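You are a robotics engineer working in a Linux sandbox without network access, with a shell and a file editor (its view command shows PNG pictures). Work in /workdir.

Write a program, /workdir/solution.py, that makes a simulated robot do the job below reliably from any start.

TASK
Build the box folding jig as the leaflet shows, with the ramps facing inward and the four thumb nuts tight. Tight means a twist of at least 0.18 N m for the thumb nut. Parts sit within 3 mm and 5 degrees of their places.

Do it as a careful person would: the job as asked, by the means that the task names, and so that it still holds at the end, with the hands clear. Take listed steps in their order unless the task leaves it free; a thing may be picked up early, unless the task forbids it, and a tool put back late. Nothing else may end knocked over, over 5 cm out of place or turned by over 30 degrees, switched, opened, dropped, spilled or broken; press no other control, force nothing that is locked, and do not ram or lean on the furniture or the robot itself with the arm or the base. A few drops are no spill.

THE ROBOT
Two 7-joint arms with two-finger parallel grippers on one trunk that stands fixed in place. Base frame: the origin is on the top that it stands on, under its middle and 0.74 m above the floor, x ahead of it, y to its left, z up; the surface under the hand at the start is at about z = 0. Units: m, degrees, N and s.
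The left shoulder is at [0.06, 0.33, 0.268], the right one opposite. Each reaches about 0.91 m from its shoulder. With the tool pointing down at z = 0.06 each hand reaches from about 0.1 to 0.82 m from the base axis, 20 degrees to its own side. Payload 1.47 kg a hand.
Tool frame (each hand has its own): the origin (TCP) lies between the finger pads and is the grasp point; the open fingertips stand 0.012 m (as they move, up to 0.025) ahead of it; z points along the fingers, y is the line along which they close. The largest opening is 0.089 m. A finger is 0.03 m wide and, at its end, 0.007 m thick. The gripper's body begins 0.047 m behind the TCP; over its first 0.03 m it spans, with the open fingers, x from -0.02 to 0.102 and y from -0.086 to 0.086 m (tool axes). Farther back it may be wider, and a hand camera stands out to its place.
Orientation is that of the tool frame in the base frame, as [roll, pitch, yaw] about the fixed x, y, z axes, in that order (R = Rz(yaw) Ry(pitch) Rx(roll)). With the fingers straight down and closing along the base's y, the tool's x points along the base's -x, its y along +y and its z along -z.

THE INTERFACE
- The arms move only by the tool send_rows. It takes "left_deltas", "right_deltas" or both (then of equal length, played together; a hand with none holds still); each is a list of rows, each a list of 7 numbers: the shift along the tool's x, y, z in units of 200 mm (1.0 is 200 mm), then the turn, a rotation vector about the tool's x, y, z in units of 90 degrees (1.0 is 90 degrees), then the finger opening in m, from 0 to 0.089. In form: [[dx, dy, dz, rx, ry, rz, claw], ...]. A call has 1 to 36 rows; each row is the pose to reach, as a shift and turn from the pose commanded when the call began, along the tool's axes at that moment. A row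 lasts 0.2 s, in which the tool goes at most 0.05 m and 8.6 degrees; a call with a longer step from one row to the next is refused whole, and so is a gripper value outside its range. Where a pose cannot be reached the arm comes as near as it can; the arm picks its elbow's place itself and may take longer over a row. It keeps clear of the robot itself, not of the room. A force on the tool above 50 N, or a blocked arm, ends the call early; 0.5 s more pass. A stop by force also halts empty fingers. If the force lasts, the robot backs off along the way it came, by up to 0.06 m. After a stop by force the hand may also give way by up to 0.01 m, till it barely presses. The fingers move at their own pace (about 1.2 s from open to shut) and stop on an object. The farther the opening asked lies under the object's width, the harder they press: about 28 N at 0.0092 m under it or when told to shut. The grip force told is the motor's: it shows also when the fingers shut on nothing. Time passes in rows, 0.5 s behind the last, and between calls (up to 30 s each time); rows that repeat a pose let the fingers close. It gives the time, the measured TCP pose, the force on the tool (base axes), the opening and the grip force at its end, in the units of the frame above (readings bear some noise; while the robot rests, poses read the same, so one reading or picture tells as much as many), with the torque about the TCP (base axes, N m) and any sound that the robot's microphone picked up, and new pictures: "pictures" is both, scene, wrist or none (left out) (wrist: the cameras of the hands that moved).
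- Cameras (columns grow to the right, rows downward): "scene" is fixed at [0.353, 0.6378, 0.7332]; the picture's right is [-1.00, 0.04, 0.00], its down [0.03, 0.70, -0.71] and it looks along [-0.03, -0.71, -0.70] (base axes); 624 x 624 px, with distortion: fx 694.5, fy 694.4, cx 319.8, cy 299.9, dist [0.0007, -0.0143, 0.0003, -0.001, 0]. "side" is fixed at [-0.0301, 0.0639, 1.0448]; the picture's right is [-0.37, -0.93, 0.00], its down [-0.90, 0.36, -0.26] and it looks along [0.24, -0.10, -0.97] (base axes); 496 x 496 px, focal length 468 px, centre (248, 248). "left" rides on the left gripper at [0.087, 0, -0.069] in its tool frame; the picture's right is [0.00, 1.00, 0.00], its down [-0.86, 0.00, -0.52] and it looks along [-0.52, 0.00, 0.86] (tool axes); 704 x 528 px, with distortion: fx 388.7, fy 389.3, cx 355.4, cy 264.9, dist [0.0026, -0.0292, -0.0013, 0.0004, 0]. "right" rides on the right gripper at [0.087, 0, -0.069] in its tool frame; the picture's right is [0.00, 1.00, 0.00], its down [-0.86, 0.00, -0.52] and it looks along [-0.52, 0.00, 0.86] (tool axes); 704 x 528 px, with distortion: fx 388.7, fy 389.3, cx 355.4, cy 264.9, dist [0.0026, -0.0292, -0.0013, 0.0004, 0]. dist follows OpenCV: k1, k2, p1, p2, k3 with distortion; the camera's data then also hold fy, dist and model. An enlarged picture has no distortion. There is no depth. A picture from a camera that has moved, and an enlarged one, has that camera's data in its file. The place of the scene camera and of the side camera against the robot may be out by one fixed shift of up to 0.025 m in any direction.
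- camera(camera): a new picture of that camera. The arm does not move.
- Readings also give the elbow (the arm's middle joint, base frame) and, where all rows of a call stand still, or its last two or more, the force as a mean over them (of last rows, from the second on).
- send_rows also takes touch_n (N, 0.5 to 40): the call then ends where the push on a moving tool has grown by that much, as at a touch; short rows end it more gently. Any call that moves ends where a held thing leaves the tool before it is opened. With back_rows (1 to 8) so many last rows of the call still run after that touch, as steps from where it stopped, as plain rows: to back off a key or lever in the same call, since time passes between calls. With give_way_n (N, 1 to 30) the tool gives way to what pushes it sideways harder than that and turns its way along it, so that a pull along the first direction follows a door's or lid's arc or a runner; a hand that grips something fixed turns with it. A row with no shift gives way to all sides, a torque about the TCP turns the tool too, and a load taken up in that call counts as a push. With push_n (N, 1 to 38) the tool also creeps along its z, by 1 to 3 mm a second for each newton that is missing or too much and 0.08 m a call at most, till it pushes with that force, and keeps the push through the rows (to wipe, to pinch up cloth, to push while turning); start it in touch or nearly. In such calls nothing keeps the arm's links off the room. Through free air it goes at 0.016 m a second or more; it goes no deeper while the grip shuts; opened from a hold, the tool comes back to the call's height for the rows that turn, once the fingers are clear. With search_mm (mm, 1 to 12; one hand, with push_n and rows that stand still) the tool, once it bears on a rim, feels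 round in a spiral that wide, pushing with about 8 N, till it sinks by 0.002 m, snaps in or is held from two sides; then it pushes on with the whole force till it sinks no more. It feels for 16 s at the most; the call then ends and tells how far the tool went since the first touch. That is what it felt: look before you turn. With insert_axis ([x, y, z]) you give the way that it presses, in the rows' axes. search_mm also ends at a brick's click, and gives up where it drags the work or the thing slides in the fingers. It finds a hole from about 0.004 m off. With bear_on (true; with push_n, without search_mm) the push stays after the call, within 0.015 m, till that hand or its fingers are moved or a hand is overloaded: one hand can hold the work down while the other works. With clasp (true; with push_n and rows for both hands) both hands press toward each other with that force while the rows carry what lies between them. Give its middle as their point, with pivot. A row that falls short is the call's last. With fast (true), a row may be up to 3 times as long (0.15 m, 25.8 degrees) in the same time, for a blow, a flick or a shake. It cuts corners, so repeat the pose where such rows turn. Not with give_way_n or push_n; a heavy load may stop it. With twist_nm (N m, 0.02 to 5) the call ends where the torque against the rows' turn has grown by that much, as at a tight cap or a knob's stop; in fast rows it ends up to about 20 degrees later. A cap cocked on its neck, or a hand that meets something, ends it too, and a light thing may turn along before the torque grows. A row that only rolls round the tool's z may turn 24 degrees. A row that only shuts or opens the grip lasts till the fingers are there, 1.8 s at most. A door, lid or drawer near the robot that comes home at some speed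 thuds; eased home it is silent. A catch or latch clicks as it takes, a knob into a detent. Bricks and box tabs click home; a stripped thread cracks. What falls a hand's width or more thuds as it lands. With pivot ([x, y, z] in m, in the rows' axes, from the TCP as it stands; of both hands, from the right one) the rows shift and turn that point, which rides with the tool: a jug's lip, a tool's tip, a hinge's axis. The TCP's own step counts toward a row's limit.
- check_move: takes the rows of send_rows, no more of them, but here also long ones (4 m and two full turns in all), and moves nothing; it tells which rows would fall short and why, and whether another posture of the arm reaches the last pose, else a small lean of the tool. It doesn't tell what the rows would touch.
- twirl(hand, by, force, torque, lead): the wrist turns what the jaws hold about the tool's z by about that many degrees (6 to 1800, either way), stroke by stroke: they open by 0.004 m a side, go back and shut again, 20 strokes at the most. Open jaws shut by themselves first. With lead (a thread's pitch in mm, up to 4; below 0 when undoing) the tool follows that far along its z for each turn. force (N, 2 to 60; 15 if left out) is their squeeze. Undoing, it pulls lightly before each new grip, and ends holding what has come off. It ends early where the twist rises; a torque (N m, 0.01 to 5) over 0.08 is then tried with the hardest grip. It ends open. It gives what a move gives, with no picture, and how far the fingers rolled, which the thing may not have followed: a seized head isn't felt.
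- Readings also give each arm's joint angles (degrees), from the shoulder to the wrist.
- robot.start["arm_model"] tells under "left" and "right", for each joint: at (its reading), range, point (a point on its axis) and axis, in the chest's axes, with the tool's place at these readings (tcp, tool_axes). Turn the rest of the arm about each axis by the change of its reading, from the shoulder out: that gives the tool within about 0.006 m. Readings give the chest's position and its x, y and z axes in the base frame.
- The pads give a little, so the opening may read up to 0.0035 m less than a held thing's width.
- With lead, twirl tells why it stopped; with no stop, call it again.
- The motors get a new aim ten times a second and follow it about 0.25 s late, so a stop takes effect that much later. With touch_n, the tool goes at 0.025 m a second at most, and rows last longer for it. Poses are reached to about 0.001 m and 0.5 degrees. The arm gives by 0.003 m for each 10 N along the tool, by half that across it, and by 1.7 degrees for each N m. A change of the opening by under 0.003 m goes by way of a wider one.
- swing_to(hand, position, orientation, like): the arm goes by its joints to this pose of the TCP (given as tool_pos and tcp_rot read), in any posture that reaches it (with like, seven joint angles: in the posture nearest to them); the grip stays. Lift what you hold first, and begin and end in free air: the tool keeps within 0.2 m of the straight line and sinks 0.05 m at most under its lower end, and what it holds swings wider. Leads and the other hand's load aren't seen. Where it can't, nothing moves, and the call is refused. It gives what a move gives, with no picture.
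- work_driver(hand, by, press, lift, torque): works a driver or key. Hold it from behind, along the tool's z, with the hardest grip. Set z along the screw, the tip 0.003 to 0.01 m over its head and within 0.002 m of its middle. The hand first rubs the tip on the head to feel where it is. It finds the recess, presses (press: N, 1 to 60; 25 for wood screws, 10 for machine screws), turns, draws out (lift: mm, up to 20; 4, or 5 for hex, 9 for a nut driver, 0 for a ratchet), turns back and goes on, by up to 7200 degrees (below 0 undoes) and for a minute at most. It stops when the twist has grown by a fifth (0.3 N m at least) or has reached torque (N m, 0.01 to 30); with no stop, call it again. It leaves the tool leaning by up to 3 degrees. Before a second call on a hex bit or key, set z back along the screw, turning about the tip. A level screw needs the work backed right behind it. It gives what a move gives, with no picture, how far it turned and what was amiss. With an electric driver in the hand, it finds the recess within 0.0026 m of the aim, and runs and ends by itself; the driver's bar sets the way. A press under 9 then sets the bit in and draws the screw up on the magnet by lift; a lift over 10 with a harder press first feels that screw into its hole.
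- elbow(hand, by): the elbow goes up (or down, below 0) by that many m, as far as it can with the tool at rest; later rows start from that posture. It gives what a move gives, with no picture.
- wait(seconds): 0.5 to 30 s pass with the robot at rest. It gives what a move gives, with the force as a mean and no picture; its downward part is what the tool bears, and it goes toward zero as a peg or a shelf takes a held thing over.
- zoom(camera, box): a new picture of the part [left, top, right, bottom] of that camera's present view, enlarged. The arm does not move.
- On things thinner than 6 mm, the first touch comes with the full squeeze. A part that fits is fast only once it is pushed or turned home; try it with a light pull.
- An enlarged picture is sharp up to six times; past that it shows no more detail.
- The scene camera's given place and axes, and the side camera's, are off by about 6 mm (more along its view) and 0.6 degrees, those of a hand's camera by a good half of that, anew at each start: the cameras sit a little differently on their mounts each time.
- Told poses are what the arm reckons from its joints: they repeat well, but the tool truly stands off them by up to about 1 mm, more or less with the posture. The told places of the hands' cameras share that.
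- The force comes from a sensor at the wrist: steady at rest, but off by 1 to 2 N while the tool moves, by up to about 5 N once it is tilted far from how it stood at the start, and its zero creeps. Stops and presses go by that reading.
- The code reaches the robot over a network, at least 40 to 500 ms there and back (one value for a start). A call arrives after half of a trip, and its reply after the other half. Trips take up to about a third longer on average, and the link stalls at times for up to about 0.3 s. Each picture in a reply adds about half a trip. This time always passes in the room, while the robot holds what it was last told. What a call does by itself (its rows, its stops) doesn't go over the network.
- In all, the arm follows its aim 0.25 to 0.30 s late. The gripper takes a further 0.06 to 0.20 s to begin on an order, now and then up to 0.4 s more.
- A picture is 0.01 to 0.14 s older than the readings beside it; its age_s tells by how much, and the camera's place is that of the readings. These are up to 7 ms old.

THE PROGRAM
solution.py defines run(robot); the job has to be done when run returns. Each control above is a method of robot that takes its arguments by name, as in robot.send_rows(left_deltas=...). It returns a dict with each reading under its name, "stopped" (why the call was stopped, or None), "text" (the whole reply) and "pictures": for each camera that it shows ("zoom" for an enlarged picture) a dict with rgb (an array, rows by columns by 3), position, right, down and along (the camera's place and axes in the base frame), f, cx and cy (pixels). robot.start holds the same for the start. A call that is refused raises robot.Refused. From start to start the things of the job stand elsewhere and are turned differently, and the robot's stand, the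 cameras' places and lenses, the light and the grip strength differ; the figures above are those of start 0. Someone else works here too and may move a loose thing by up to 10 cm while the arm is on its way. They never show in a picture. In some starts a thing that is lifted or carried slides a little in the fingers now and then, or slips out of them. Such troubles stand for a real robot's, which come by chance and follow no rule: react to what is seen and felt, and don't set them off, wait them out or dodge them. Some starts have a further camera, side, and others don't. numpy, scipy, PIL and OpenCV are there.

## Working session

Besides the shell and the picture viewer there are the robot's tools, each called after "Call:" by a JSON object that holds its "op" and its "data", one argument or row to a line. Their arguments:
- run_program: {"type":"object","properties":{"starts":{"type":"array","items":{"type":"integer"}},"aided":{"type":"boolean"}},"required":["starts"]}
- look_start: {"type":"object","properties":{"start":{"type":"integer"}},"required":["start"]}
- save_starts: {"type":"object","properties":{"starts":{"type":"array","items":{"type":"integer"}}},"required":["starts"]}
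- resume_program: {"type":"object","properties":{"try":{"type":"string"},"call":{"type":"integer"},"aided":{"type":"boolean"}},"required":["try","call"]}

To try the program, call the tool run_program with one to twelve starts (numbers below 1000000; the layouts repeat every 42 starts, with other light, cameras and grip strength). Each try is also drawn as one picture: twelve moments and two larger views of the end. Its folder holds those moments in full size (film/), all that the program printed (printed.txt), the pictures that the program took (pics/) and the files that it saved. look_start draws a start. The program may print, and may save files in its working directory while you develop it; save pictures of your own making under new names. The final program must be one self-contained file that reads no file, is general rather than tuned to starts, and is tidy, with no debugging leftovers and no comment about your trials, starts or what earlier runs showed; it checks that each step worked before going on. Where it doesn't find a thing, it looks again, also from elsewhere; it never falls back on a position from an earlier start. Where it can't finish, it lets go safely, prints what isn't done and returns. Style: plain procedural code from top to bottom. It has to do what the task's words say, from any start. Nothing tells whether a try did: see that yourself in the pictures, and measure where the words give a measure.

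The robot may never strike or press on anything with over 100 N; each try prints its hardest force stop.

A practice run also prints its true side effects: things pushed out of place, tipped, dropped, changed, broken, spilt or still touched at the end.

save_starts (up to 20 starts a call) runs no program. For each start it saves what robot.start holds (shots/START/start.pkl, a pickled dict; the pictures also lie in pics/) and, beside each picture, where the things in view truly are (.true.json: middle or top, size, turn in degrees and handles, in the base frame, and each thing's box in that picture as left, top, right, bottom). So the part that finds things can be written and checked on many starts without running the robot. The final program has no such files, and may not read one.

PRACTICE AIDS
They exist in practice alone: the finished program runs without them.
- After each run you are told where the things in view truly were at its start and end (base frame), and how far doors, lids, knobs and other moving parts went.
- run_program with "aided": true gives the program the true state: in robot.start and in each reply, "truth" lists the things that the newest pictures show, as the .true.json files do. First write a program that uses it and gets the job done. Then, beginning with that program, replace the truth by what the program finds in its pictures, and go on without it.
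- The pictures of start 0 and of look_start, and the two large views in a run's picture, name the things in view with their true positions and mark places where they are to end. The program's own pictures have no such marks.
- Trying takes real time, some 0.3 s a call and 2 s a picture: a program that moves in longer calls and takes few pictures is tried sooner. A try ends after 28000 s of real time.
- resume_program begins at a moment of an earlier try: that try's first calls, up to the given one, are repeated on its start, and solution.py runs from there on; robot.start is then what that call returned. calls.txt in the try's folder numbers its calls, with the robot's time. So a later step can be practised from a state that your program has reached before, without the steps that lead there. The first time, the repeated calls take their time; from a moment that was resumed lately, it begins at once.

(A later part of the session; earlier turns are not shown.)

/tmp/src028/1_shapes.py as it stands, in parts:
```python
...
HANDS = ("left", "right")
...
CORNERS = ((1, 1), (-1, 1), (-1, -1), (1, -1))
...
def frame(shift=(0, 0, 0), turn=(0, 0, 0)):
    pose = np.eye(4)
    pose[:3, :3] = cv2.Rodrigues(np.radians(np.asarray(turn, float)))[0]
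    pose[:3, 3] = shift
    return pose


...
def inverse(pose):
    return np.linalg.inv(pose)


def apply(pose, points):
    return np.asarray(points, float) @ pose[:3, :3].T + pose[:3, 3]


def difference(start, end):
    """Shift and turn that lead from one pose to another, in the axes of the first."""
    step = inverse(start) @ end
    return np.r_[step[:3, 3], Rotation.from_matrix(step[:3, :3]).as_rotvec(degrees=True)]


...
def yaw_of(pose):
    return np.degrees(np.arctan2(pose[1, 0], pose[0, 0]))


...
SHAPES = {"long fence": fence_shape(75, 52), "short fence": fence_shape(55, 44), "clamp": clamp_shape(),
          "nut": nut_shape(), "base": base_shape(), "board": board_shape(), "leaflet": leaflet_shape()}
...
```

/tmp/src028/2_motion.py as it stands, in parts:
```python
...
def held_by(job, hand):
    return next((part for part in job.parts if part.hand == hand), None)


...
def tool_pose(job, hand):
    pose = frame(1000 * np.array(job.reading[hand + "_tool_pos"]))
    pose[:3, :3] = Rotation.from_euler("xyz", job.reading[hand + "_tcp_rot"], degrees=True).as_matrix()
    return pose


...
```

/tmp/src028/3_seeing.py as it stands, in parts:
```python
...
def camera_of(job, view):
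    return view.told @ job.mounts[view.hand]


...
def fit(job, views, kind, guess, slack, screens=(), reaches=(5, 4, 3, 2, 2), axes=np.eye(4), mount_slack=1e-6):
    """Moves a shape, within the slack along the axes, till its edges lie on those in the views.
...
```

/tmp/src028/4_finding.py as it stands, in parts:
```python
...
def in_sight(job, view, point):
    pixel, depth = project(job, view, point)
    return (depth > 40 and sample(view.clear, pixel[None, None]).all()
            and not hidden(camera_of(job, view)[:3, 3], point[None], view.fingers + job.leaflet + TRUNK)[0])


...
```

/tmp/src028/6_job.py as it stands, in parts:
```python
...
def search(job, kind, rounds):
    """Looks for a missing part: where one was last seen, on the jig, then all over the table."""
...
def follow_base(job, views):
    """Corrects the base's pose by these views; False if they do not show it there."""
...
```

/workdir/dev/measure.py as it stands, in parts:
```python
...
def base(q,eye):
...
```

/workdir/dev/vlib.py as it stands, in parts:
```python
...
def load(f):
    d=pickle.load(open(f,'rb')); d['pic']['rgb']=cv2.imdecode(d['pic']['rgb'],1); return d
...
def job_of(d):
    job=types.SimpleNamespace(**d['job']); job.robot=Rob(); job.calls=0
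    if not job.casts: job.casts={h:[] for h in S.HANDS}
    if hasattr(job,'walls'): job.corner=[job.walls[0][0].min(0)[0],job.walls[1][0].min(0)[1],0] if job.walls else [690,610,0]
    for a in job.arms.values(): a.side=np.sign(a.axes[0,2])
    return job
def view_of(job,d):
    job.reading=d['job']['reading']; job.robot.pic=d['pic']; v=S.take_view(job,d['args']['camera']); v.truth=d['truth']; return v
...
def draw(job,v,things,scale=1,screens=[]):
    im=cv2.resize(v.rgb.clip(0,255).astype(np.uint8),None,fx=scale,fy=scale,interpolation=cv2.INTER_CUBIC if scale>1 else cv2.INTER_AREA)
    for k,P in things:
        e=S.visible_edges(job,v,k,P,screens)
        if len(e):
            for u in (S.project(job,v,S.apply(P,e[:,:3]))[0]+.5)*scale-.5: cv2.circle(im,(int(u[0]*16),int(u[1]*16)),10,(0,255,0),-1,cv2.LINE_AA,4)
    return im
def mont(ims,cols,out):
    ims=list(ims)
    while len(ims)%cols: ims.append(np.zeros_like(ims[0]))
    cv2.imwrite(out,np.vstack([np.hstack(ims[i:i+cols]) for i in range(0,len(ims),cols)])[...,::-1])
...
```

```bash
cd /workdir && grep -n -B8 -A3 "NOT SEATED" runs/028_start62/log.txt | cut -c1-170 | head -70
```

```text
193-#131 swing r t=269.7 [284.5, -519.1, 368.6] [-179.8, -0.1, -50.0] F [-0.5, 0.2, 0.1] Tz -0.01 w 88.8 q [-40, -35, 0, 125, 0, 90, 10] off 0  [506]
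194-#132 swing l t=271.5 [455.8, 307.9, 311.6] [178.9, -2.5, 25.3] F [-0.1, -0.1, -0.4] Tz 0.0 w 37.7 q [3, -18, 0, 122, 0, 73, 28] off 0  [507]
195-#133 swing l t=273.2 [392.1, -17.2, 230.6] [-179.8, -5.6, -45.1] F [-0.3, 0.0, -0.4] Tz 0.01 w 37.7 q [45, -2, 2, 120, 0, 56, 1] off 1  [508]
196-#134 send_ l t=275.1 [393.3, -16.2, 230.6] [-179.9, -6.0, -45.0] F [-0.2, 0.1, -0.3] Tz 0.01 w 88.3   [509]
197-#135 camera left [0.9/510]
198-  < fit base s0.53 [-0.4 -0.3  0.2 -0. ]
199-  < locate sh seat q0.70 [ 0.6 -0.7  0.8 -0.6 -0.5 -0.3]
200-  < locate sh seat q0.69 [-0.7 -0.1  3.5  1.4  0.3  0.8]
201:  < check_seat NOT SEATED
202-> pick_up sh[348.3 -68.   53.7] y-179 t1 left cost 0.8 grip 0.0
203-#136 send_ l t=278.9 [393.3, -16.2, 230.7] [-179.9, -6.0, -45.0] F [-0.2, 0.0, -0.2] Tz 0.0 w 46.3   [520]
204-#137 swing l t=281.0 [348.5, -66.3, 139.1] [178.7, -0.2, 0.5] F [-0.1, 0.0, -0.1] Tz 0.0 w 46.3 q [49, 9, 5, 121, 0, 48, 54] off 2  [521]
--
383-#247 swing l t=468.9 [427.2, 310.8, 299.5] [179.7, -11.5, -1.9] F [-0.2, 0.4, 0.1] Tz 0.0 w 88.8 q [3, -31, 0, 137, 0, 62, 1] off 0  [767]
384-#248 swing l t=470.6 [284.8, 518.6, 368.9] [180.0, 0.0, 41.1] F [-0.2, 0.1, 0.0] Tz 0.0 w 88.8 q [-40, -35, 0, 125, 0, 90, 1] off 0  [769]
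385-#249 swing r t=472.4 [476.6, -291.7, 318.1] [-178.1, -2.4, -46.3] F [-0.1, 1.0, -0.3] Tz -0.01 w 55.6 q [5, -14, 1, 118, 0, 74, 52] off 0  [770]
386-#250 swing r t=474.3 [393.2, 76.7, 229.9] [179.9, -5.9, 45.1] F [-0.5, 0.3, -0.2] Tz -0.02 w 55.6 q [48, 6, 3, 110, -1, 57, 6] off 2  [771]
387-#251 send_ r t=476.0 [393.1, 76.7, 229.8] [179.9, -5.9, 45.0] F [-0.4, 0.4, -0.5] Tz -0.02 w 88.3   [772]
388-#252 camera right [0.9/772]
389-  < fit base s0.67 [-0.1  0.3  0.1 -0. ]
390-  < locate cl seat q0.73 [-1.2 -0.7  4.7  1.   0.6 -0. ]
391:  < check_seat NOT SEATED
392-  < locate cl seat q0.70 [-0.2  0.2  4.5  0.1 -0.3 -0.1]
393:  < check_seat NOT SEATED
394-  < locate cl seat q0.72 [-1.3 -1.6  3.  -0.6 -1.5 -0.1]
395:  < check_seat NOT SEATED
396-  < locate cl seat q0.75 [ 0.3 -1.   3.3  1.6  0.2  0.2]
397:  < check_seat NOT SEATED
398-> pick_up cl[414.3 115.8  53. ] y0 t2 left cost 1.8 grip 0.0
399-#253 send_ l t=478.8 [284.9, 518.5, 369.1] [-179.9, 0.1, 41.0] F [0.1, 0.0, 0.2] Tz 0.0 w 64.4   [778]
400-#254 swing r t=481.4 [476.9, -291.5, 318.6] [179.2, -3.0, -1.0] F [-0.1, 0.6, -0.2] Tz -0.01 w 88.3 q [4, -14, 1, 118, -1, 74, 7] off 0  [780]
```

```bash
cd /workdir && for r in runs/02[78]_*; do python3 - $r <<'E'
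import sys,re,numpy as np
np.set_printoptions(precision=1,suppress=True,linewidth=200)
T=open(sys.argv[1]+'/log.txt').read()
m=re.search(r'survey base .*?\] \S+ (\[array.*?\)\])',T).group(1).replace('array','').replace(' ','')
Z=np.array([x.split() for x in re.findall(r'locate (?:lo|sh|cl) seat q\S+ \[([^\]]*)\]',T)],float)
s=np.array(re.findall(r'fit base s(\S+)',T),float)
print(sys.argv[1][5:],m,'z mean %.1f max %.1f min %.1f xy %.1f'%(Z[:,2].mean(),Z[:,2].max(),Z[:,2].min(),np.hypot(Z[:,0],Z[:,1]).max()),'s %.2f %.2f'%(s[2:].min(),s[2:].mean()))
E
done; sed -n 376,382p runs/028_start62/log.txt | cut -c1-170
```

```text
027_start127 [([0.2,1.9,-2.2,0.2,0.2,0.6]),([-2.3,-1.6,-1.9,-0.5,-0.3,-0.3])] z mean 0.4 max 1.4 min -0.9 xy 0.9 s 0.55 0.75
027_start47 [([-1.5,3.1,2.9,0.2,-0.3,-0.2]),([2.3,0.1,-0.9,-0.2,0.2,-0.])] z mean 0.3 max 1.6 min -0.5 xy 1.5 s 0.23 0.81
027_start49 [([2.1,0.6,3.,0.1,-0.,0.3]),([0.1,-2.4,3.1,-0.1,0.1,0.])] z mean 0.4 max 1.2 min -0.5 xy 0.8 s 0.66 0.83
027_start53 [([4.2,2.9,-4.9,0.3,0.1,0.1]),([1.4,-0.2,0.2,0.,-0.1,0.4])] z mean 0.6 max 2.3 min -0.2 xy 1.1 s 0.67 0.82
027_start59 [([1.8,-1.8,-6.6,-0.1,-0.2,-0.1]),([-0.4,4.7,-0.3,0.5,-0.2,-0.1])] z mean 0.5 max 2.0 min -1.0 xy 1.6 s 0.66 0.75
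027_start60 [([2.9,-0.1,-4.4,0.1,-0.2,0.2]),([2.5,-1.2,5.3,-0.3,0.3,0.])] z mean 0.4 max 1.6 min -0.4 xy 1.8 s 0.50 0.75
027_start66 [([0.9,2.4,-9.6,-0.3,0.,0.]),([-3.8,1.1,-5.,-0.3,-0.2,-0.])] z mean 0.5 max 1.8 min -0.2 xy 1.5 s 0.68 0.80
027_start68 [([0.1,0.,-7.8,0.3,-0.1,-0.1]),([-1.4,1.8,-5.8,0.5,-0.1,0.2])] z mean 0.3 max 1.8 min -0.3 xy 1.3 s 0.59 0.80
027_start70 [([2.9,-1.8,6.4,0.5,-0.2,0.1]),([-2.8,1.,-0.1,0.1,-0.1,0.1])] z mean 0.3 max 1.2 min -0.3 xy 1.5 s 0.65 0.80
027_start78 [([1.7,0.7,-6.8,-0.1,0.4,-0.2]),([-0.4,-3.4,-0.1,0.1,-0.1,-0.3])] z mean 0.4 max 1.3 min -0.6 xy 1.2 s 0.73 0.83
027_start81 [([1.2,-0.4,-1.4,-0.3,0.,-0.1]),([-2.,0.2,4.2,0.1,-0.5,-0.1])] z mean 0.4 max 1.3 min -0.3 xy 1.0 s 0.62 0.82
027_start93 [([0.2,4.3,-9.3,0.3,0.4,-0.2]),([2.3,0.5,1.5,0.2,-0.,0.1])] z mean 0.7 max 2.6 min -0.0 xy 1.5 s 0.57 0.79
028_start101 [([2.2,1.4,-0.1,0.2,-0.1,-0.1]),([-1.5,-1.4,3.6,-0.1,0.1,0.1])] z mean 0.5 max 1.7 min -0.2 xy 1.3 s 0.62 0.77
028_start49 [([2.4,0.7,3.,0.1,-0.1,0.3]),([0.1,-2.4,3.1,-0.1,0.1,0.])] z mean 0.4 max 1.7 min -0.2 xy 1.3 s 0.56 0.83
028_start50 [([0.8,-0.5,0.2,0.5,-0.2,-0.1]),([-1.6,1.7,8.6,-0.3,0.,0.2])] z mean 0.5 max 2.1 min -0.1 xy 1.1 s 0.63 0.79
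028_start54 [([0.3,2.1,-2.3,-0.1,0.2,0.4]),([2.1,-2.6,-2.,-0.2,-0.3,0.4])] z mean 0.3 max 1.5 min -0.3 xy 1.3 s 0.55 0.75
028_start57 [([1.6,1.9,1.8,0.3,-0.2,0.1]),([1.,-1.2,-1.8,0.4,0.1,-0.3])] z mean 0.3 max 1.8 min -0.7 xy 1.3 s 0.60 0.78
028_start62 [([0.1,-1.,-3.2,-0.,-0.,0.2]),([-1.8,3.7,-0.9,-0.1,0.3,0.2])] z mean 0.8 max 4.7 min -1.0 xy 2.1 s 0.53 0.76
028_start63 [([-0.4,0.6,0.2,-0.2,-0.,0.2]),([3.1,0.8,-5.8,-0.4,-0.2,-0.1])] z mean 0.2 max 1.6 min -0.8 xy 1.9 s 0.58 0.76
028_start69 [([0.3,2.,-0.8,0.3,0.8,-0.2]),([0.5,1.1,8.1,0.2,-0.4,-0.5])] z mean 0.0 max 2.4 min -1.6 xy 2.2 s 0.37 0.63
028_start75 [([2.2,-1.,-3.5,0.1,-0.2,-0.2]),([3.7,0.1,0.1,-0.2,-0.,-0.1])] z mean 0.3 max 1.6 min -0.7 xy 1.3 s 0.72 0.83
028_start80 [([1.4,0.2,1.2,0.1,0.5,0.]),([0.1,0.,-2.5,-0.4,0.5,-0.1])] z mean 0.5 max 1.5 min -0.1 xy 1.0 s 0.67 0.81
028_start82 [([-2.1,-1.5,-5.2,0.1,0.2,-0.]),([-2.2,0.8,-3.1,-0.1,-0.,0.4])] z mean 0.5 max 1.5 min -0.1 xy 2.5 s 0.65 0.80
028_start83 [([-1.3,-2.,4.9,0.1,0.,-0.]),([-0.2,-0.8,1.5,0.,-0.1,-0.2])] z mean 0.4 max 1.5 min -0.6 xy 2.2 s 0.67 0.81
#243 camera left [0.9/761]
  < fit base s0.86 [ 0.1  0.2  0.1 -0. ]
  < locate cl seat q0.73 [ 0.3  0.2  1.4  0.5 -0.1 -0.5]
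> inspect ['clamp']
#244 swing l t=464.9 [344.0, 35.9, 239.3] [179.8, -23.0, -45.1] F [-0.3, 0.1, 0.2] Tz 0.01 w 55.6 q [46, -28, 0, 150, 0, 35, 1] off 0  [764]
#245 send_ l t=466.6 [344.2, 35.4, 238.9] [179.8, -22.9, -45.1] F [-0.3, 0.3, 0.1] Tz 0.0 w 88.8   [765]
#246 camera left [0.9/766]
```

```bash
cd /workdir && sed -n 1,98p src/3_seeing.py; grep -E "^>|SLID|SLIPPED|STUCK|FAILED|NOT|GONE|SQUARED|sink_onto|first touch" runs/028_start69/log.txt | cut -c1-75 | head -70
```

```text
# ---------------------------------------------------------------- pictures

def finger_solids(opening, margin=0.0):
    points = finger_points(opening).reshape(2, -1, 3)
    return [solid(np.vstack([finger + margin * np.array(step) for step in product((-1, 1), repeat=3)]))
            for finger in points]


def camera_of(job, view):
    return view.told @ job.mounts[view.hand]


def project(job, view, points):
    """Pixels and depths of points in a view."""
    local = apply(inverse(camera_of(job, view)), points)
    return local[..., :2] / np.maximum(local[..., 2:], 5) * view.focal + view.centre, local[..., 2]


def sight_lines(job, view, pixels):
    """Rays through pixels, scaled to a depth of 1."""
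    flat = (np.asarray(pixels, float) - view.centre) / view.focal
    return np.concatenate([flat, np.ones_like(flat[..., :1])], axis=-1) @ camera_of(job, view)[:3, :3].T


def sample(image, pixels):
    """Values of an image at a table of pixels; zero outside it."""
    return cv2.remap(image, np.clip(pixels, -9, 9999).astype(np.float32), None, cv2.INTER_LINEAR)


def paint(job, view, solids):
    """Mask of the pixels that the solids cover."""
    mask = np.zeros(view.rgb.shape[:2], np.uint8)
    for corners, _ in solids:
        pixels, depths = project(job, view, corners)
        if depths.min() < 10 < depths.max():
            pixels, depths = project(job, view, np.linspace(corners[:, None], corners[None], 30))
        if depths.max() > 10:
            hull = cv2.convexHull((16 * pixels[depths > 10]).round().astype(np.int32))
            cv2.fillConvexPoly(mask, hull, 1, shift=4)
    return mask


def grown(mask, pixels):
    kernel = cv2.getStructuringElement(cv2.MORPH_ELLIPSE, (2 * abs(pixels) + 1,) * 2)
    return (cv2.dilate if pixels > 0 else cv2.erode)(mask.astype(np.uint8), kernel)


def take_view(job, hand):
    """A picture of a hand's camera without its distortion, and what the robot hides in it."""
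    picture = call(job, "camera", camera=hand)["pictures"][hand]
    focal = np.array([picture["f"], picture.get("fy", picture["f"])])
    centre = np.array([picture["cx"], picture["cy"]]) - 0.5
    lens = np.array([(focal[0], 0, centre[0]), (0, focal[1], centre[1]), (0, 0, 1)])
    layers = np.dstack([picture["rgb"], np.ones(picture["rgb"].shape[:2])]).astype(np.float32)
    layers = cv2.undistort(layers, lens, np.array(picture.get("dist", np.zeros(5)), float))
    told = frame(1000 * np.array(picture["position"]))
    told[:3, :3] = Rotation.from_matrix(np.c_[picture["right"], picture["down"], picture["along"]]).as_matrix()
    view = SimpleNamespace(hand=hand, rgb=layers[..., :3].copy(), focal=focal, centre=centre, told=told,
                           clear=(layers[..., 3] > 0.99).astype(np.uint8), load=held_by(job, hand))
    fingers = finger_solids(opening_of(job, hand), 0.3 if view.load else 1.5)
    view.fingers = placed(fingers, tool_pose(job, hand))
    for arm, count in ((hand, WRIST - 1), (OTHER[hand], None)):
        centres, radii = arm_balls(job.arms[arm], posture_of(job, arm))
        for pixel, depth, radius in zip(*project(job, view, centres[0, :count]), radii):
            if depth > 2 * radius and not view.load:
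                cv2.circle(view.clear, pixel.astype(int).tolist(), int(focal[0] * radius / depth), 0, -1)
    levels = np.log(cv2.GaussianBlur(view.rgb, (0, 0), 0.8) + 8)
    view.tones = np.dstack([levels[..., :2] - levels[..., 1:], levels.mean(2)])
    tones = view.tones[::6, ::6].reshape(-1, 3)
    greys = tones[(np.abs(tones - (0.06, 0.1, 4.85)) < (0.11, 0.17, 0.65)).all(1)]
    if len(job.casts[hand]) < 6 and len(greys) > 50:
        job.casts[hand].append(np.median(greys[greys[:, 2] >= np.median(greys[:, 2])], axis=0))
    return view


# Outlines of the colours in the plane of log(red / green) and log(green / blue), with the table at 0.
HUES = {"base": ((0.08, -0.05), (0.27, 0), (0.5, 0.42), (0.36, 0.42), (0.09, 0.1)),
        "long fence": ((0.075, 0.14), (0.15, 0.16), (0.4, 0.45), (0.38, 0.7), (0.2, 1.15), (0.075, 1.15)),
        "short fence": ((0.22, -0.1), (2, -0.1), (2, 0.8), (0.7, 0.8)),
        "clamp": ((0.08, -0.16), (-0.22, -0.07), (-0.34, 0.1), (-2, 0.1), (-2, -2), (0.08, -2)),
        "nut": ((-0.04, 0.56), (0.08, 0.42), (0.2, 0.45), (0.55, 0.85), (0.55, 3), (-0.04, 3)),
        "board": ((-0.085, -0.07), (-0.085, 0.25), (-0.17, 0.75), (-0.34, 0.75), (-0.3, -0.07)),
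        "ground": ((-0.3, -0.1), (0.27, -0.1), (0.5, 0.42), (0.1, 0.5), (0, 0.8), (-0.34, 0.8)),
        "wall": ((-0.05, 0.7), (-0.05, 3), (-0.5, 3), (-0.5, 0.7))}


def colour_map(job, view, colour, screens=()):
    """Near 1 where the view shows that colour, near -1 where it shows another, 0 where it cannot tell."""
    tones = view.tones - np.median(job.casts[view.hand] or [(0.06, 0.1, 5.2)], axis=0).astype(np.float32)
    known = view.clear & (1 - paint(job, view, view.fingers + list(screens)))
    if colour == "leaflet":
        paper = cv2.morphologyEx(tones[..., 2], cv2.MORPH_CLOSE, np.ones((121, 121), np.uint8))
        return np.clip((paper - tones[..., 2] - 0.25) * 8, -1, 1) * known
    chart = np.zeros((400, 400), np.float32)
    cv2.fillPoly(chart, [(100 * np.array(HUES[colour]) + 120).round().astype(np.int32)], 1)
    share = sample(cv2.GaussianBlur(chart, (0, 0), 2), np.clip(100 * tones[..., :2] + 120, 5, 300))
> pick_up lo[189.7 140.9  26. ] y-93 t0 right cost 1.3 grip 0.0
  < hold q0.67 [0.5 3.2 0. ] 0.3 SLID
> fit_in_place lo[194.5 141.8  95.7] y-94 t0 in r
  < sink_onto ok [-0.5  0.6  0.9]
> pick_up lo[546.  128.9  30.3] y18 t5 left cost 5.8 grip 1.5
> fit_in_place lo[544.2 128.9 100.8] y17 t3 in l
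#70 send_ l t=169.0 [269.8, -170.2, 67.6] [-179.9, -14.0, 90.0] F [-0.8, 1.
  < sink_onto ok [-2.9  1.1 -0. ]
> inspect ['long fence']
> pick_up sh[350.2  45.5  30. ] y-70 t0 right cost 0.6 grip 0.0
  < hold q0.73 [0.  3.4 0.4] 0.3 SLID
> fit_in_place sh[355.4  48.2 100.1] y-71 t0 in r
#95 send_ r t=219.0 [350.2, -267.3, 65.8] [-180.0, 0.1, 0.1] F [-0.8, 0.3, 
  < sink_onto ok [-0.1 -0.  -0.4]
> pick_up sh[172.9  14.9  24.6] y-1 t5 right cost 0.9 grip 0.0
  < hold q0.68 [-1.   1.5  2.9] 0.3 SLID
> fit_in_place sh[174.2   9.5  96.2] y-1 t5 in r
  < sink_onto ok [-0.2 -0.1  0.5]
> inspect ['short fence']
> pick_up cl[ 395.7 -459.3   14. ] y175 t0 right cost 2.0 grip 0.0
> fit_in_place cl[ 394.2 -461.3   83.6] y176 t0 in r
  < sink_onto ok [ 0.3 -0.1  0.7]
> pick_up cl[ 659.2 -402.3   10.9] y176 t3 right cost 6.6 grip 0.0
> fit_in_place cl[ 659.3 -405.7   75.9] y175 t0 in r
  < hold q0.46 [ 2.7  1.  -2.2] 1.6 SLID
  < hold q0.60 [-2.4  1.4  1.8] 1.6 SLID
#157 send_ r t=349.8 [423.8, -75.6, 68.8] [-179.6, -0.6, 135.4] F [-2.2, 3.
  < sink_onto ok [ 0.5 -2.4 -0.7]
> pick_up cl[ 149.7 -494.9    6. ] y-9 t0 right cost 9.2 grip 0.0
> fit_in_place cl[ 147.  -496.6   75.6] y-9 t1 in r
#185 send_ r t=402.8 [272.7, -74.4, 69.2] [179.7, -0.3, 44.6] F [-0.5, 0.0,
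  < sink_onto ok [-0.7 -3.6  0.3]
> pick_up cl[ 206.7 -393.7   11.9] y91 t8 right cost 32.5 grip 6.0
> put_aside cl[ 204.9 -395.7   78.9] y91 t9 in r
> pick_up cl[281.1  78.6  13.4] y135 t0 left cost 3.0 grip 0.0
> fit_in_place cl[282.6  82.7  84.1] y136 t0 in l
> find_base_again SEARCH ()
> fit_in_place cl[417.4 -81.1 302.1] y-88 t6 in l
  < sink_onto ok [-0.5 -0.7  1.2]
> inspect ['clamp']
> pick_up nu[ 425.6 -371.1   15. ] y-0 t0 right cost 0.4 grip 0.0
  < look_again GONE
  < pick_up FAILED
> search SEARCH ('nut', 1)
> pick_up nu[ 328.9 -362.5    9.6] y-0 t9 right cost 10.5 grip 3.5
> fit_in_place nu[ 329.9 -362.4   85.6] y-60 t1 in r
#267 send_ r t=584.6 [430.5, -272.8, 90.4] [179.9, -0.4, -30.3] F [-0.1, 0.
  < sink_onto ok [-1.9  0.5  0.2]
> tighten nu[ 430.5 -273.8   70.5] y-30 t0 seat2
> pick_up nu[ 171.6 -167.1    7. ] y0 t0 left cost 2.0 grip 0.0
> fit_in_place nu[ 172.4 -165.7   77. ] y105 t0 in l
  < sink_onto ok [ 0.   0.1 -0. ]
> tighten nu[267.4 -69.2  70.9] y120 t0 seat0
> pick_up nu[ 318.6 -489.6   15. ] y0 t0 right cost 0.9 grip 0.0
> fit_in_place nu[ 318.1 -493.2   85. ] y-30 t0 in r
#333 send_ r t=1047.2 [428.3, -70.1, 89.5] [179.7, -1.3, 29.7] F [-0.1, 0.3
  < sink_onto ok [-0.5 -0.5 -0. ]
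> tighten nu[431.8 -70.9  70.4] y30 t0 seat3
> pick_up nu[ 558.9 -560.3    7. ] y0 t0 right cost 2.8 grip 0.0
> fit_in_place nu[ 559.2 -563.9   76.3] y150 t0 in r
#367 send_ r t=1285.8 [266.7, -271.2, 89.0] [179.7, 0.2, -60.1] F [0.3, 0.2
  < sink_onto ok [-0.  -1.3 -2.9]
> tighten nu[ 266.8 -270.1   71.4] y120 t0 seat1
> inspect ['nut']
> inspect ['long fence', 'short fence', 'clamp', 'nut']
```

```bash
cd /workdir && cat > dev/cal.py <<'E'
import sys; sys.path.insert(0,'/workdir/dev'); from vlib import *
def survey_views(r):
    ds=[]
    for f in sorted(glob.glob(r+'/v*.pkl')):
        d=load(f)
        if d['job']['parts']: after=job_of(d); break
        ds.append(d)
    job=job_of(ds[-1]); vs=[view_of(job,d) for d in ds]; return job,vs,after
def mts(job): return np.concatenate([S.difference(np.eye(4),m) for m in job.mounts.values()])
if __name__=='__main__':
    job,vs,after=survey_views(sys.argv[1]); print(len(vs),job.base[:3,3],S.yaw_of(job.base))
    for k in range(4):
        job.base,s=S.fit(job,vs,'base',job.base,S.LEVEL,reaches=(14,12,10,8,6,4,3,2,2,2),mount_slack=(3,3,5,.3,.3,.3))
        print(round(s,2),job.base[:3,3],round(S.yaw_of(job.base),2),mts(job),np.array([S.fit(job,[v],'base',job.base,[1e-3]*6,reaches=(2,))[1] for v in vs]))
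        if k==0: mont([draw(job,v,[('base',job.base)]) for v in vs[-6:]],3,'/tmp/a.png')
E
python3 dev/cal.py runs/028_start69;  python3 dev/cal.py runs/028_start62 | cut -c1-200; python3 dev/cal.py runs/028_start69 >/dev/null; tail -n +16 /tmp/mc1.txt
```

```text
14 [ 348.57 -168.75    0.01] 88.06896772289964
0.6 [ 348.21 -169.53   -0.01] 90.03 [ 0.3   2.02 -0.81  0.26  0.78 -0.17  0.55  1.1   8.09  0.24 -0.38 -0.49] [0.78 0.65 0.   0.3  0.7  0.67 0.66 0.36 0.71 0.19 0.15 0.75 0.72 0.75]
0.55 [ 348.95 -169.16   -0.02] 90.09 [ 1.02  1.54 -0.7   0.15  0.62 -0.16 -1.48  2.7   8.45  0.33 -0.18 -0.49] [0.77 0.7  0.   0.6  0.73 0.66 0.69 0.44 0.44 0.53 0.29 0.45 0.42 0.44]
0.55 [ 348.96 -169.14   -0.03] 90.09 [ 1.08  1.55 -0.66  0.15  0.62 -0.17 -1.53  2.66  8.5   0.32 -0.17 -0.49] [0.77 0.7  0.   0.6  0.73 0.66 0.69 0.44 0.44 0.55 0.3  0.45 0.41 0.43]
0.56 [ 348.95 -169.15   -0.05] 90.09 [ 1.06  1.54 -0.65  0.15  0.62 -0.17 -1.51  2.68  8.52  0.33 -0.17 -0.49] [0.77 0.7  0.   0.6  0.73 0.66 0.69 0.44 0.44 0.55 0.29 0.46 0.41 0.43]
14 [347.69  31.05  -0.07] 89.62239774497333
0.63 [347.93  30.27  -0.09] 90.02 [ 0.06 -1.05 -3.23 -0.02 -0.04  0.19 -1.8   3.71 -0.95 -0.12  0.27  0.24] [0.82 0.76 0.58 0.76 0.69 0.66 0.   0.   0.52 0.53 0.47 0.64 0.61 0.57]
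0.63 [347.92  30.1   -0.11] 90.01 [-0.03 -0.97 -3.22  0.01 -0.03  0.19 -1.6   3.8  -1.   -0.1   0.23  0.26] [0.81 0.76 0.58 0.76 0.67 0.67 0.   0.   0.56 0.55 0.5  0.58 0.54 0.53]
0.63 [347.92  30.1   -0.13] 90.01 [-0.04 -0.98 -3.21  0.   -0.03  0.19 -1.6   3.78 -0.99 -0.11  0.23  0.26] [0.81 0.76 0.59 0.76 0.67 0.67 0.   0.   0.56 0.55 0.5  0.58 0.54 0.53]
0.63 [347.91  30.1   -0.14] 90.01 [-0.04 -1.   -3.19  0.   -0.03  0.19 -1.59  3.77 -0.97 -0.11  0.23  0.26] [0.81 0.76 0.59 0.76 0.67 0.67 0.   0.   0.56 0.55 0.5  0.59 0.54 0.53]
36 long fence [519. 555.] 7 NONE
```

View /tmp/a.png

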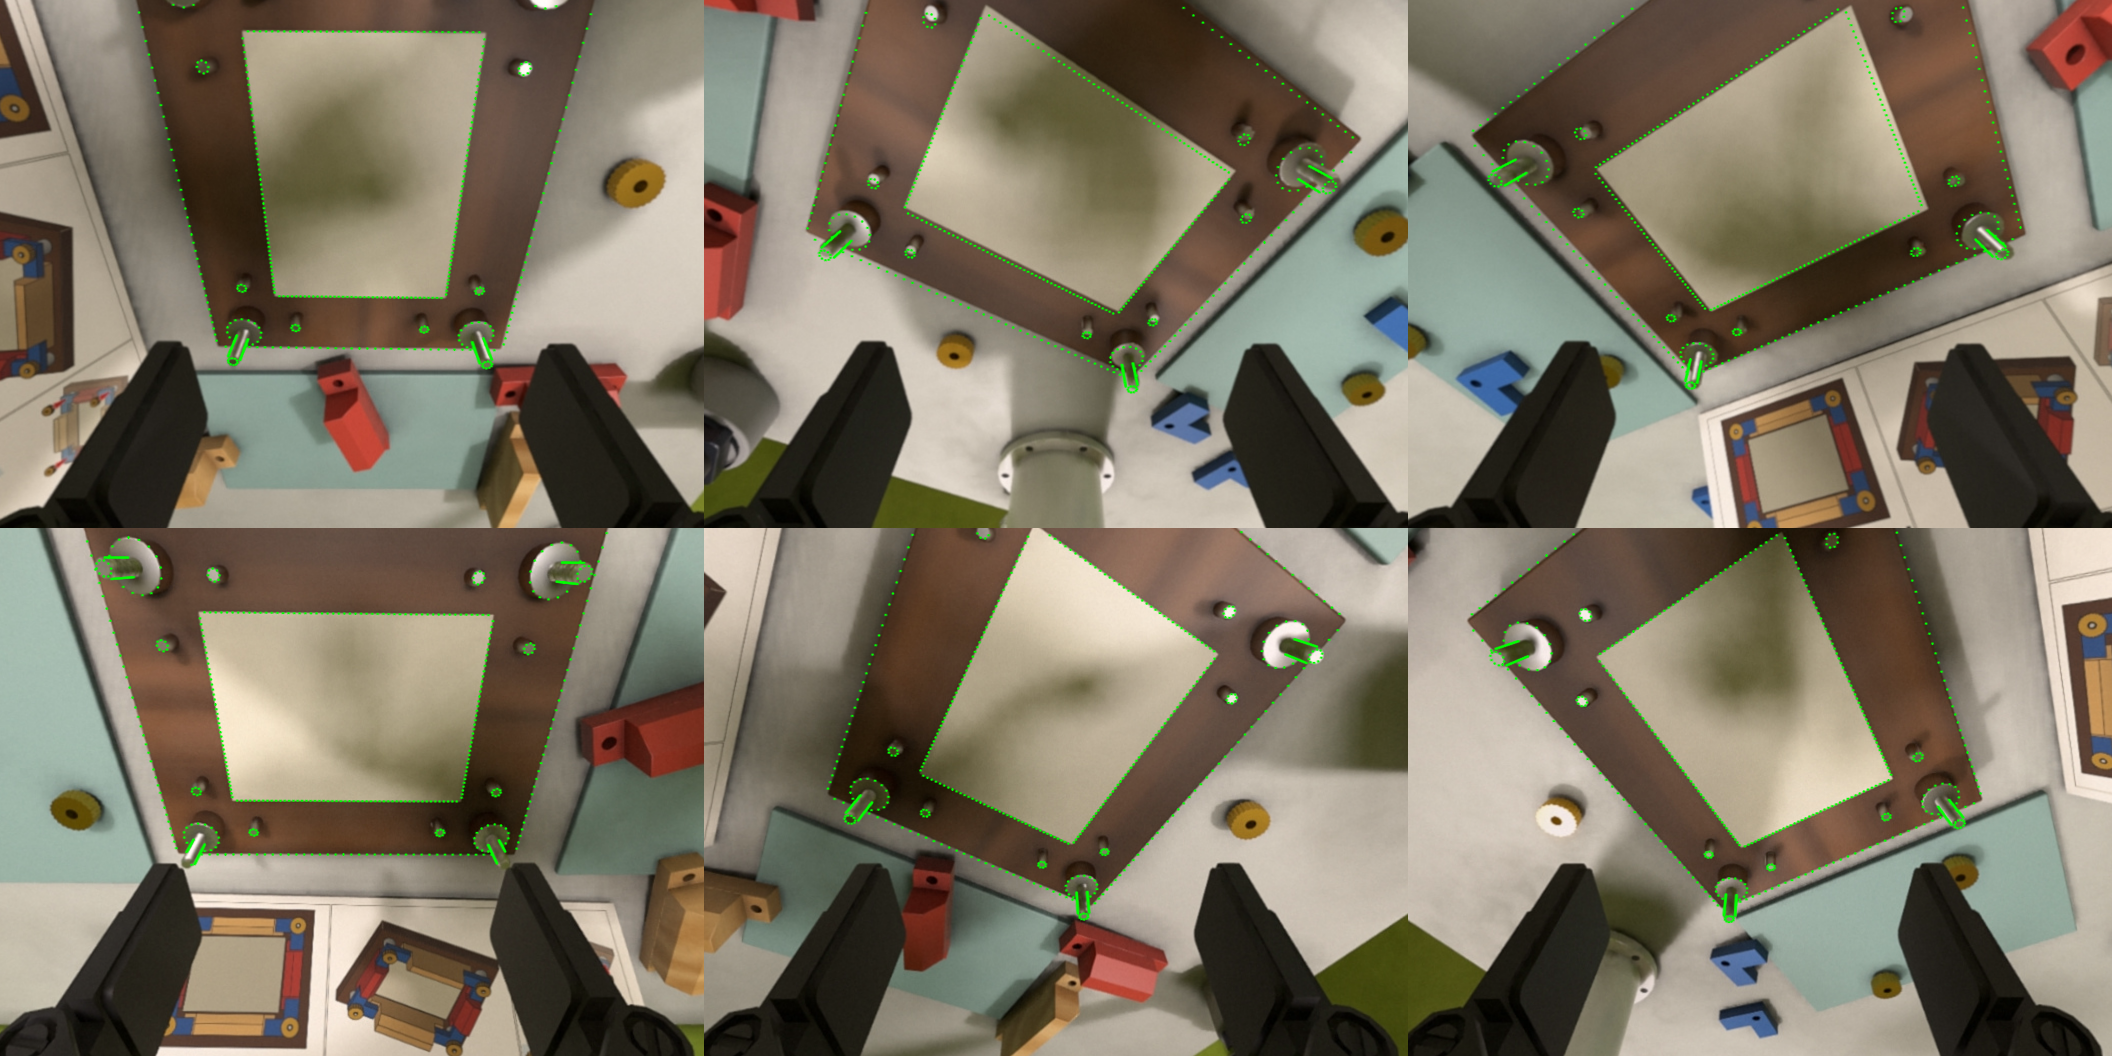

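```bash
cd /workdir && sed -n 1,50p runs/028_start69/log.txt | grep -B1 "camera" | grep -v "^--" | cut -c1-170 | grep -v camera
```

```text
#3 swing l t=4.6 [494.2, -40.9, 367.4] [179.8, -23.2, -119.7] F [0.3, 0.0, 0.3] Tz -0.01 w 88.9 q [33, 18, -2, 74, 24, 88, -90] off 3  [2]
#5 swing l t=7.3 [219.3, -42.1, 367.6] [179.9, -23.1, -89.9] F [0.2, -0.2, -0.1] Tz 0.0 w 88.9 q [63, -30, -1, 130, 12, 61, -32] off 1  [6]
#7 swing l t=10.1 [259.8, 367.8, 367.7] [179.9, -23.0, -90.1] F [-0.2, -0.8, -0.3] Tz 0.01 w 88.9 q [16, -56, -27, 133, 1, 100, -90] off 0  [10]
#9 swing l t=12.8 [510.8, 323.6, 368.0] [179.9, -22.8, -30.0] F [0.1, -0.6, -0.1] Tz 0.02 w 88.9 q [0, -20, -4, 121, 13, 61, -39] off 0  [13]
#11 swing r t=15.7 [489.8, -305.5, 367.9] [179.9, -22.9, -149.9] F [0.0, -0.3, -0.2] Tz -0.02 w 88.9 q [4, 10, 6, 80, -10, 111, 158] off 0  [16]
#13 swing r t=18.5 [253.5, -290.9, 367.7] [179.9, -23.2, -120.1] F [0.2, -0.1, -0.3] Tz 0.0 w 88.9 q [20, -38, 5, 126, -11, 110, 142] off 1  [18]
#16 swing r t=22.5 [467.4, -600.5, 367.2] [179.9, -22.9, -179.8] F [-0.5, 0.2, 0.0] Tz 0.01 w 88.9 q [-30, 24, 4, 62, -13, 115, 150] off 2  [22]
#18 swing r t=25.4 [159.0, -573.9, 367.6] [179.9, -23.0, 150.2] F [0.2, 0.0, 0.2] Tz -0.01 w 88.9 q [-65, -24, 6, 116, -9, 108, 149] off 0  [24]
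#21 swing r t=32.8 [348.9, -168.5, 189.3] [-179.8, -0.2, -89.9] F [-0.2, -0.2, 0.0] Tz 0.0 w 88.9 q [26, -25, 3, 148, 1, 57, 118] off 0  [45]
#23 swing r t=36.6 [348.4, -168.8, 190.1] [-179.9, -0.1, 29.9] F [0.1, -0.1, -0.1] Tz 0.0 w 88.9 q [30, -25, -1, 148, 0, 57, 0] off 0  [48]
#25 swing r t=40.4 [348.6, -169.1, 189.7] [179.8, -0.1, 149.9] F [-0.1, -0.1, 0.1] Tz 0.0 w 88.9 q [33, -25, -3, 148, -2, 57, -120] off 0  [52]
#28 swing l t=46.2 [348.5, -168.8, 189.8] [-179.9, -0.1, -179.9] F [-0.2, -0.3, -0.7] Tz 0.01 w 88.9 q [61, 22, -2, 94, 1, 64, -120] off 2  [57]
#30 swing l t=50.2 [348.9, -168.8, 189.6] [180.0, 0.0, -59.9] F [0.2, -0.5, -0.4] Tz -0.01 w 88.9 q [59, 22, 1, 94, 0, 64, 0] off 1  [60]
#32 swing l t=54.1 [348.7, -168.6, 189.4] [179.9, 0.1, 60.0] F [0.3, -0.3, 0.3] Tz 0.01 w 88.9 q [56, 22, 4, 94, -2, 63, 121] off 0  [64]
#38 swing r t=95.9 [189.8, 140.2, 108.1] [180.0, 0.0, 87.2] F [0.0, 0.2, 0.2] Tz 0.0 w 46.3 q [76, 13, -2, 122, 0, 45, -13] off 0  [247]
```

```bash
cd /workdir && grep -n least_squares src/*.py; pkill -f dev/mc.py; cat > /tmp/h.py <<'E'
import os; os.environ['OMP_NUM_THREADS']=os.environ['OPENBLAS_NUM_THREADS']='1'
import sys,re; sys.path.insert(0,'/workdir/dev'); from cal import *
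exec('''
def calibrate(job, views):
    sightings, corners = [], SHAPES["base"].solids[0][0][1::2] * (0.78, 0.74, 1)
    for view in views:
        fits = [fit(job, [view], "base", frame((x, y, 0)) @ job.base, (20, 20, 10, 0.5, 0.5, 5), reaches=(14, 10, 8, 6, 4, 3, 2, 2))
                for x, y in ((0, 0), *6 * np.array(CORNERS)) if in_sight(job, view, job.base[:3, 3])]
        pose, support = max(fits, key=lambda result: result[1], default=(None, 0))
        if fits: SUP.append([round(f[1], 2) for f in fits])
        if support > 0.55:
            sightings.append((view, apply(inverse(camera_of(job, view)) @ pose, corners)))

    def misses(values):
        job.base = frame((*values[:2], 0), (0, 0, values[2]))
        job.mounts = {hand: frame(*mount) for hand, mount in zip(HANDS, values[3:].reshape(2, 2, 3))}
        return np.r_[np.ravel([apply(camera_of(job, view), seen) - apply(job.base, corners) for view, seen in sightings]),
                     values[3:] / np.resize((3, 3, 5, 0.3, 0.3, 0.3), 12)]

    r = least_squares(misses, np.r_[job.base[:2, 3], yaw_of(job.base), np.zeros(12)], loss="soft_l1", f_scale=2)
    return np.sqrt((misses(r.x)[:-12] ** 2).mean()), len(sightings)
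''',S.__dict__)
def score(job,r):
    L=open(r+'/log.txt').read().split('\n'); ids=[]; 
    for i,l in enumerate(L):
        m=re.match(r'#(\d+) camera',l)
        if m and ('fit base' in L[i+1] or 'hold' in L[i+1] and 'fit base' in L[i+2]) and int(m.group(1))>36: ids.append(int(m.group(1)))
    return [load(r+'/v%04d.pkl'%i) for i in ids[:30:2]]
def measure(job0,ds):
    P=[];H=[]
    for d in ds:
        job=job_of(d); job.mounts=dict(job0.mounts); v=view_of(job,d)
        if S.follow_base(job,[v]): P.append(job.base[:2,3])
        p=S.held_by(job,v.hand)
        if p and 'fence' in p.kind:
            T=S.tool_pose(job,v.hand); Q,s=S.fit(job,[v],p.kind,T@p.pose,(3,3,3,2,2,2)); H.append((S.inverse(T)@Q@S.frame((0,0,24)))[1,3])
    return np.sqrt(np.var(P,0).sum()),np.sqrt(np.mean(np.square(H)))
for r in sys.argv[1:]:
    job,vs,after=survey_views(r); ds=score(job,r); a=measure(after,ds)
    S.SUP=[]; t=time.time(); res=S.calibrate(job,vs); t=time.time()-t; b=measure(job,ds)
    print(r[5:],'old',np.array(a),'new',np.array(b),'rms %.2f n %d/%d'%(*res,len(S.SUP)),'minsup',min(map(max,S.SUP)),'%.0fs'%t,'dmount',(mts(job)-mts(after)).round(1)[[0,1,2,6,7,8]],flush=True)
E
(python3 /tmp/h.py runs/028_* > /tmp/h1.txt 2>&1 &) ; python3 /tmp/h.py runs/027_* > /tmp/h2.txt 2>&1; sleep 5; cat /tmp/h1.txt /tmp/h2.txt
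```

```text
src/1_shapes.py:10:from scipy.optimize import least_squares
028_start101 old [1.23 0.72] new [1.23 0.75] rms 0.35 n 10/10 minsup 0.76 4s dmount [-0.2 -0.7  0.1  0.1 -0.2 -0.1]
028_start49 old [0.43 0.91] new [0.53 1.14] rms 0.57 n 11/11 minsup 0.63 4s dmount [-0.7 -0.5 -0.1  0.6  0.2  0.1]
028_start50 old [0.41 0.56] new [0.32 0.8 ] rms 0.27 n 10/10 minsup 0.74 5s dmount [-0.3 -0.3 -0.1 -0.4  0.1 -0.2]
028_start54 old [0.38 0.8 ] new [0.56 0.97] rms 0.60 n 10/10 minsup 0.65 4s dmount [-0.5  0.  -0.1  0.8  0.3  0.3]
028_start57 old [0.39 0.7 ] new [0.36 0.65] rms 0.40 n 10/10 minsup 0.74 4s dmount [-0.6 -0.1 -0.1 -0.1 -0.6 -0. ]
028_start62 old [0.81 0.75] new [1.03 0.7 ] rms 0.60 n 10/10 minsup 0.73 4s dmount [-0.2  0.  -0.1  1.1  0.3  0. ]
028_start63 old [0.91 0.71] new [0.93 0.52] rms 0.77 n 10/10 minsup 0.66 4s dmount [-0.8  0.1 -0.2  0.1  1.1  0.3]
028_start69 old [1.68 1.88] new [0.97 1.76] rms 0.55 n 10/10 minsup 0.7 4s dmount [ 0.7 -0.7 -0.1 -3.1  0.1  0.5]
028_start75 old [0.36 0.93] new [0.43 1.38] rms 0.42 n 10/10 minsup 0.63 4s dmount [-0.7  0.  -0.1  0.4  0.6  0.2]
028_start80 old [0.6  0.89] new [0.77 1.27] rms 0.65 n 11/11 minsup 0.64 4s dmount [-0.8 -0.4 -0.2  1.2  0.7  0.1]
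028_start82 old [0.27 0.8 ] new [0.56 0.76] rms 0.56 n 11/11 minsup 0.62 4s dmount [-0.7 -0.7 -0.4  0.9 -0.2  0.2]
028_start83 old [0.4  0.42] new [0.58 1.04] rms 0.61 n 10/10 minsup 0.66 3s dmount [-1.1 -0.  -0.2  0.4 -0.1  0.3]
027_start127 old [0.79 0.7 ] new [0.83 0.93] rms 0.69 n 11/11 minsup 0.64 4s dmount [-0.4 -0.4 -0.3 -0.5  2.8 -0.7]
027_start47 old [0.35 0.79] new [0.53 0.99] rms 0.50 n 10/10 minsup 0.66 4s dmount [-0.8 -0.3  0.   0.4  0.3  0.2]
027_start49 old [0.42 0.89] new [0.61 1.05] rms 0.56 n 11/11 minsup 0.63 4s dmount [-0.5 -0.5 -0.1  0.7  0.   0.2]
027_start53 old [0.48 0.71] new [0.53 0.59] rms 0.79 n 11/11 minsup 0.71 4s dmount [-0.4 -0.6  0.4  0.3 -0.5 -0.2]
027_start59 old [0.63 0.44] new [0.59 0.87] rms 0.41 n 10/10 minsup 0.7 4s dmount [-0.7  0.1  0.1  0.1 -0.6  0.1]
027_start60 old [0.38 0.32] new [0.43 0.51] rms 0.23 n 11/11 minsup 0.64 5s dmount [-0.4  0.  -0.   0.1  0.3 -0. ]
027_start66 old [0.33 0.63] new [0.42 0.58] rms 0.52 n 11/11 minsup 0.65 5s dmount [-0.5 -0.   0.   0.7  0.1  0.3]
027_start68 old [0.47 0.81] new [0.49 0.84] rms 0.23 n 10/10 minsup 0.73 4s dmount [-0.5 -0.2 -0.1 -0.1 -0.4 -0. ]
027_start70 old [0.43 0.71] new [0.49 0.84] rms 0.67 n 10/11 minsup 0.47 3s dmount [-0.3 -0.5 -0.3  1.  -0.5  0.3]
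027_start78 old [0.45 0.73] new [0.76 0.57] rms 0.62 n 11/11 minsup 0.67 3s dmount [-1.  -0.6 -0.4  0.6  0.1  0.1]
027_start81 old [0.5  0.35] new [0.51 0.32] rms 0.29 n 10/10 minsup 0.76 3s dmount [-0.2  0.1  0.2 -0.3 -0.2 -0.1]
027_start93 old [0.66 0.77] new [0.83 0.49] rms 0.50 n 9/10 minsup 0.51 3s dmount [-0.8 -0.8 -0.5 -0.1 -0.3 -0.2]
```

```bash
cd /workdir && python3 - <<'E'
s=open('/tmp/h.py').read()
s=s.replace("np.ravel([apply(camera_of(job, view), seen) - apply(job.base, corners) for","np.ravel([(apply(camera_of(job, view), seen) - apply(job.base, corners)) * (330 / seen[:, 2:].mean()) ** 2 for")
s=s.replace("(3,3,3,2,2,2))","(3,3,3,2,2,2),reaches=(14,12,9,7,5,4,3,2,2))")
open('/tmp/h.py','w').write(s)
E
(python3 /tmp/h.py runs/028_* > /tmp/h1.txt 2>&1 &) ; python3 /tmp/h.py runs/027_* > /tmp/h2.txt 2>&1; sleep 8; cat /tmp/h1.txt /tmp/h2.txt | cut -c1-47,76-
```

```text
028_start101 old [1.23 0.76] new [1.22 0.83] rms dmount [-0.3 -0.5 -0.  -0.2 -0.3 -0. ]
028_start49 old [0.43 0.89] new [0.4  0.95] rms dmount [-0.3 -0.2 -0.1  0.3  0.4 -0. ]
028_start50 old [0.41 0.56] new [0.36 0.76] rms dmount [-0.5 -0.1  0.  -0.3  0.  -0.1]
028_start54 old [0.38 0.8 ] new [0.37 0.8 ] rms dmount [-0.1 -0.  -0.1  0.1  0.3 -0. ]
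028_start57 old [0.39 0.7 ] new [0.37 0.65] rms dmount [-0.4 -0.2 -0.  -0.2 -0.7  0. ]
028_start62 old [0.81 0.75] new [0.86 0.69] rms dmount [-0.   0.1  0.1  1.1  0.5 -0.1]
028_start63 old [0.91 0.7 ] new [0.89 0.72] rms dmount [-0.1  0.  -0.  -0.9  1.2 -0.1]
028_start69 old [1.68 1.88] new [0.98 0.84] rmsdmount [ 1.2 -0.7 -0.2 -3.  -0.3  0.4]
028_start75 old [0.36 0.93] new [0.34 1.06] rms dmount [-0.2  0.1  0.   0.3  0.6  0.1]
028_start80 old [0.6  0.78] new [0.64 0.92] rms dmount [-0.1 -0.1 -0.   0.8  0.8 -0.1]
028_start82 old [0.27 0.81] new [0.3  0.74] rms dmount [-0.4 -0.3 -0.1  0.5  0.1  0. ]
028_start83 old [0.4  0.42] new [0.42 0.7 ] rms dmount [-0.5 -0.1 -0.   0.  -0.2  0.1]
027_start127 old [0.79 0.71] new [0.79 0.91] rms dmount [ 0.2 -0.2  0.  -0.8  3.1 -0.8]
027_start47 old [0.35 0.73] new [0.37 0.77] rms dmount [-0.2 -0.2  0.1  0.1  0.4  0. ]
027_start49 old [0.42 0.98] new [0.41 1.01] rms dmount [-0.1 -0.1 -0.1  0.3  0.2  0.1]
027_start53 old [0.48 0.7 ] new [0.48 0.7 ] rms dmount [ 0.2 -0.6  0.3  0.  -0.4 -0.1]
027_start59 old [0.63 0.88] new [0.59 0.9 ] rmsdmount [-0.6 -0.1 -0.   0.  -0.7 -0.1]
027_start60 old [0.38 0.38] new [0.36 0.59] rms dmount [-0.4  0.1 -0.1  0.3  0.3  0. ]
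027_start66 old [0.33 0.63] new [0.34 0.58] rms dmount [-0.2 -0.2  0.   0.2  0.2  0. ]
027_start68 old [0.47 0.81] new [0.45 0.9 ] rms dmount [-0.5 -0.1 -0.1  0.1 -0.5  0. ]
027_start70 old [0.43 0.73] new [0.4  0.71] rms dmount [ 0.1 -0.4 -0.1  0.4 -0.2  0.1]
027_start78 old [0.45 0.91] new [0.52 0.89] rms dmount [-0.4 -0.2 -0.1  0.2  0.3 -0.1]
027_start81 old [0.5  0.46] new [0.51 0.51] rms dmount [-0.4  0.2  0.2 -0.2 -0.2 -0.1]
027_start93 old [0.66 0.77] new [0.72 0.79] rmsdmount [ 0.  -0.5 -0.1 -0.  -0.3 -0.1]
```

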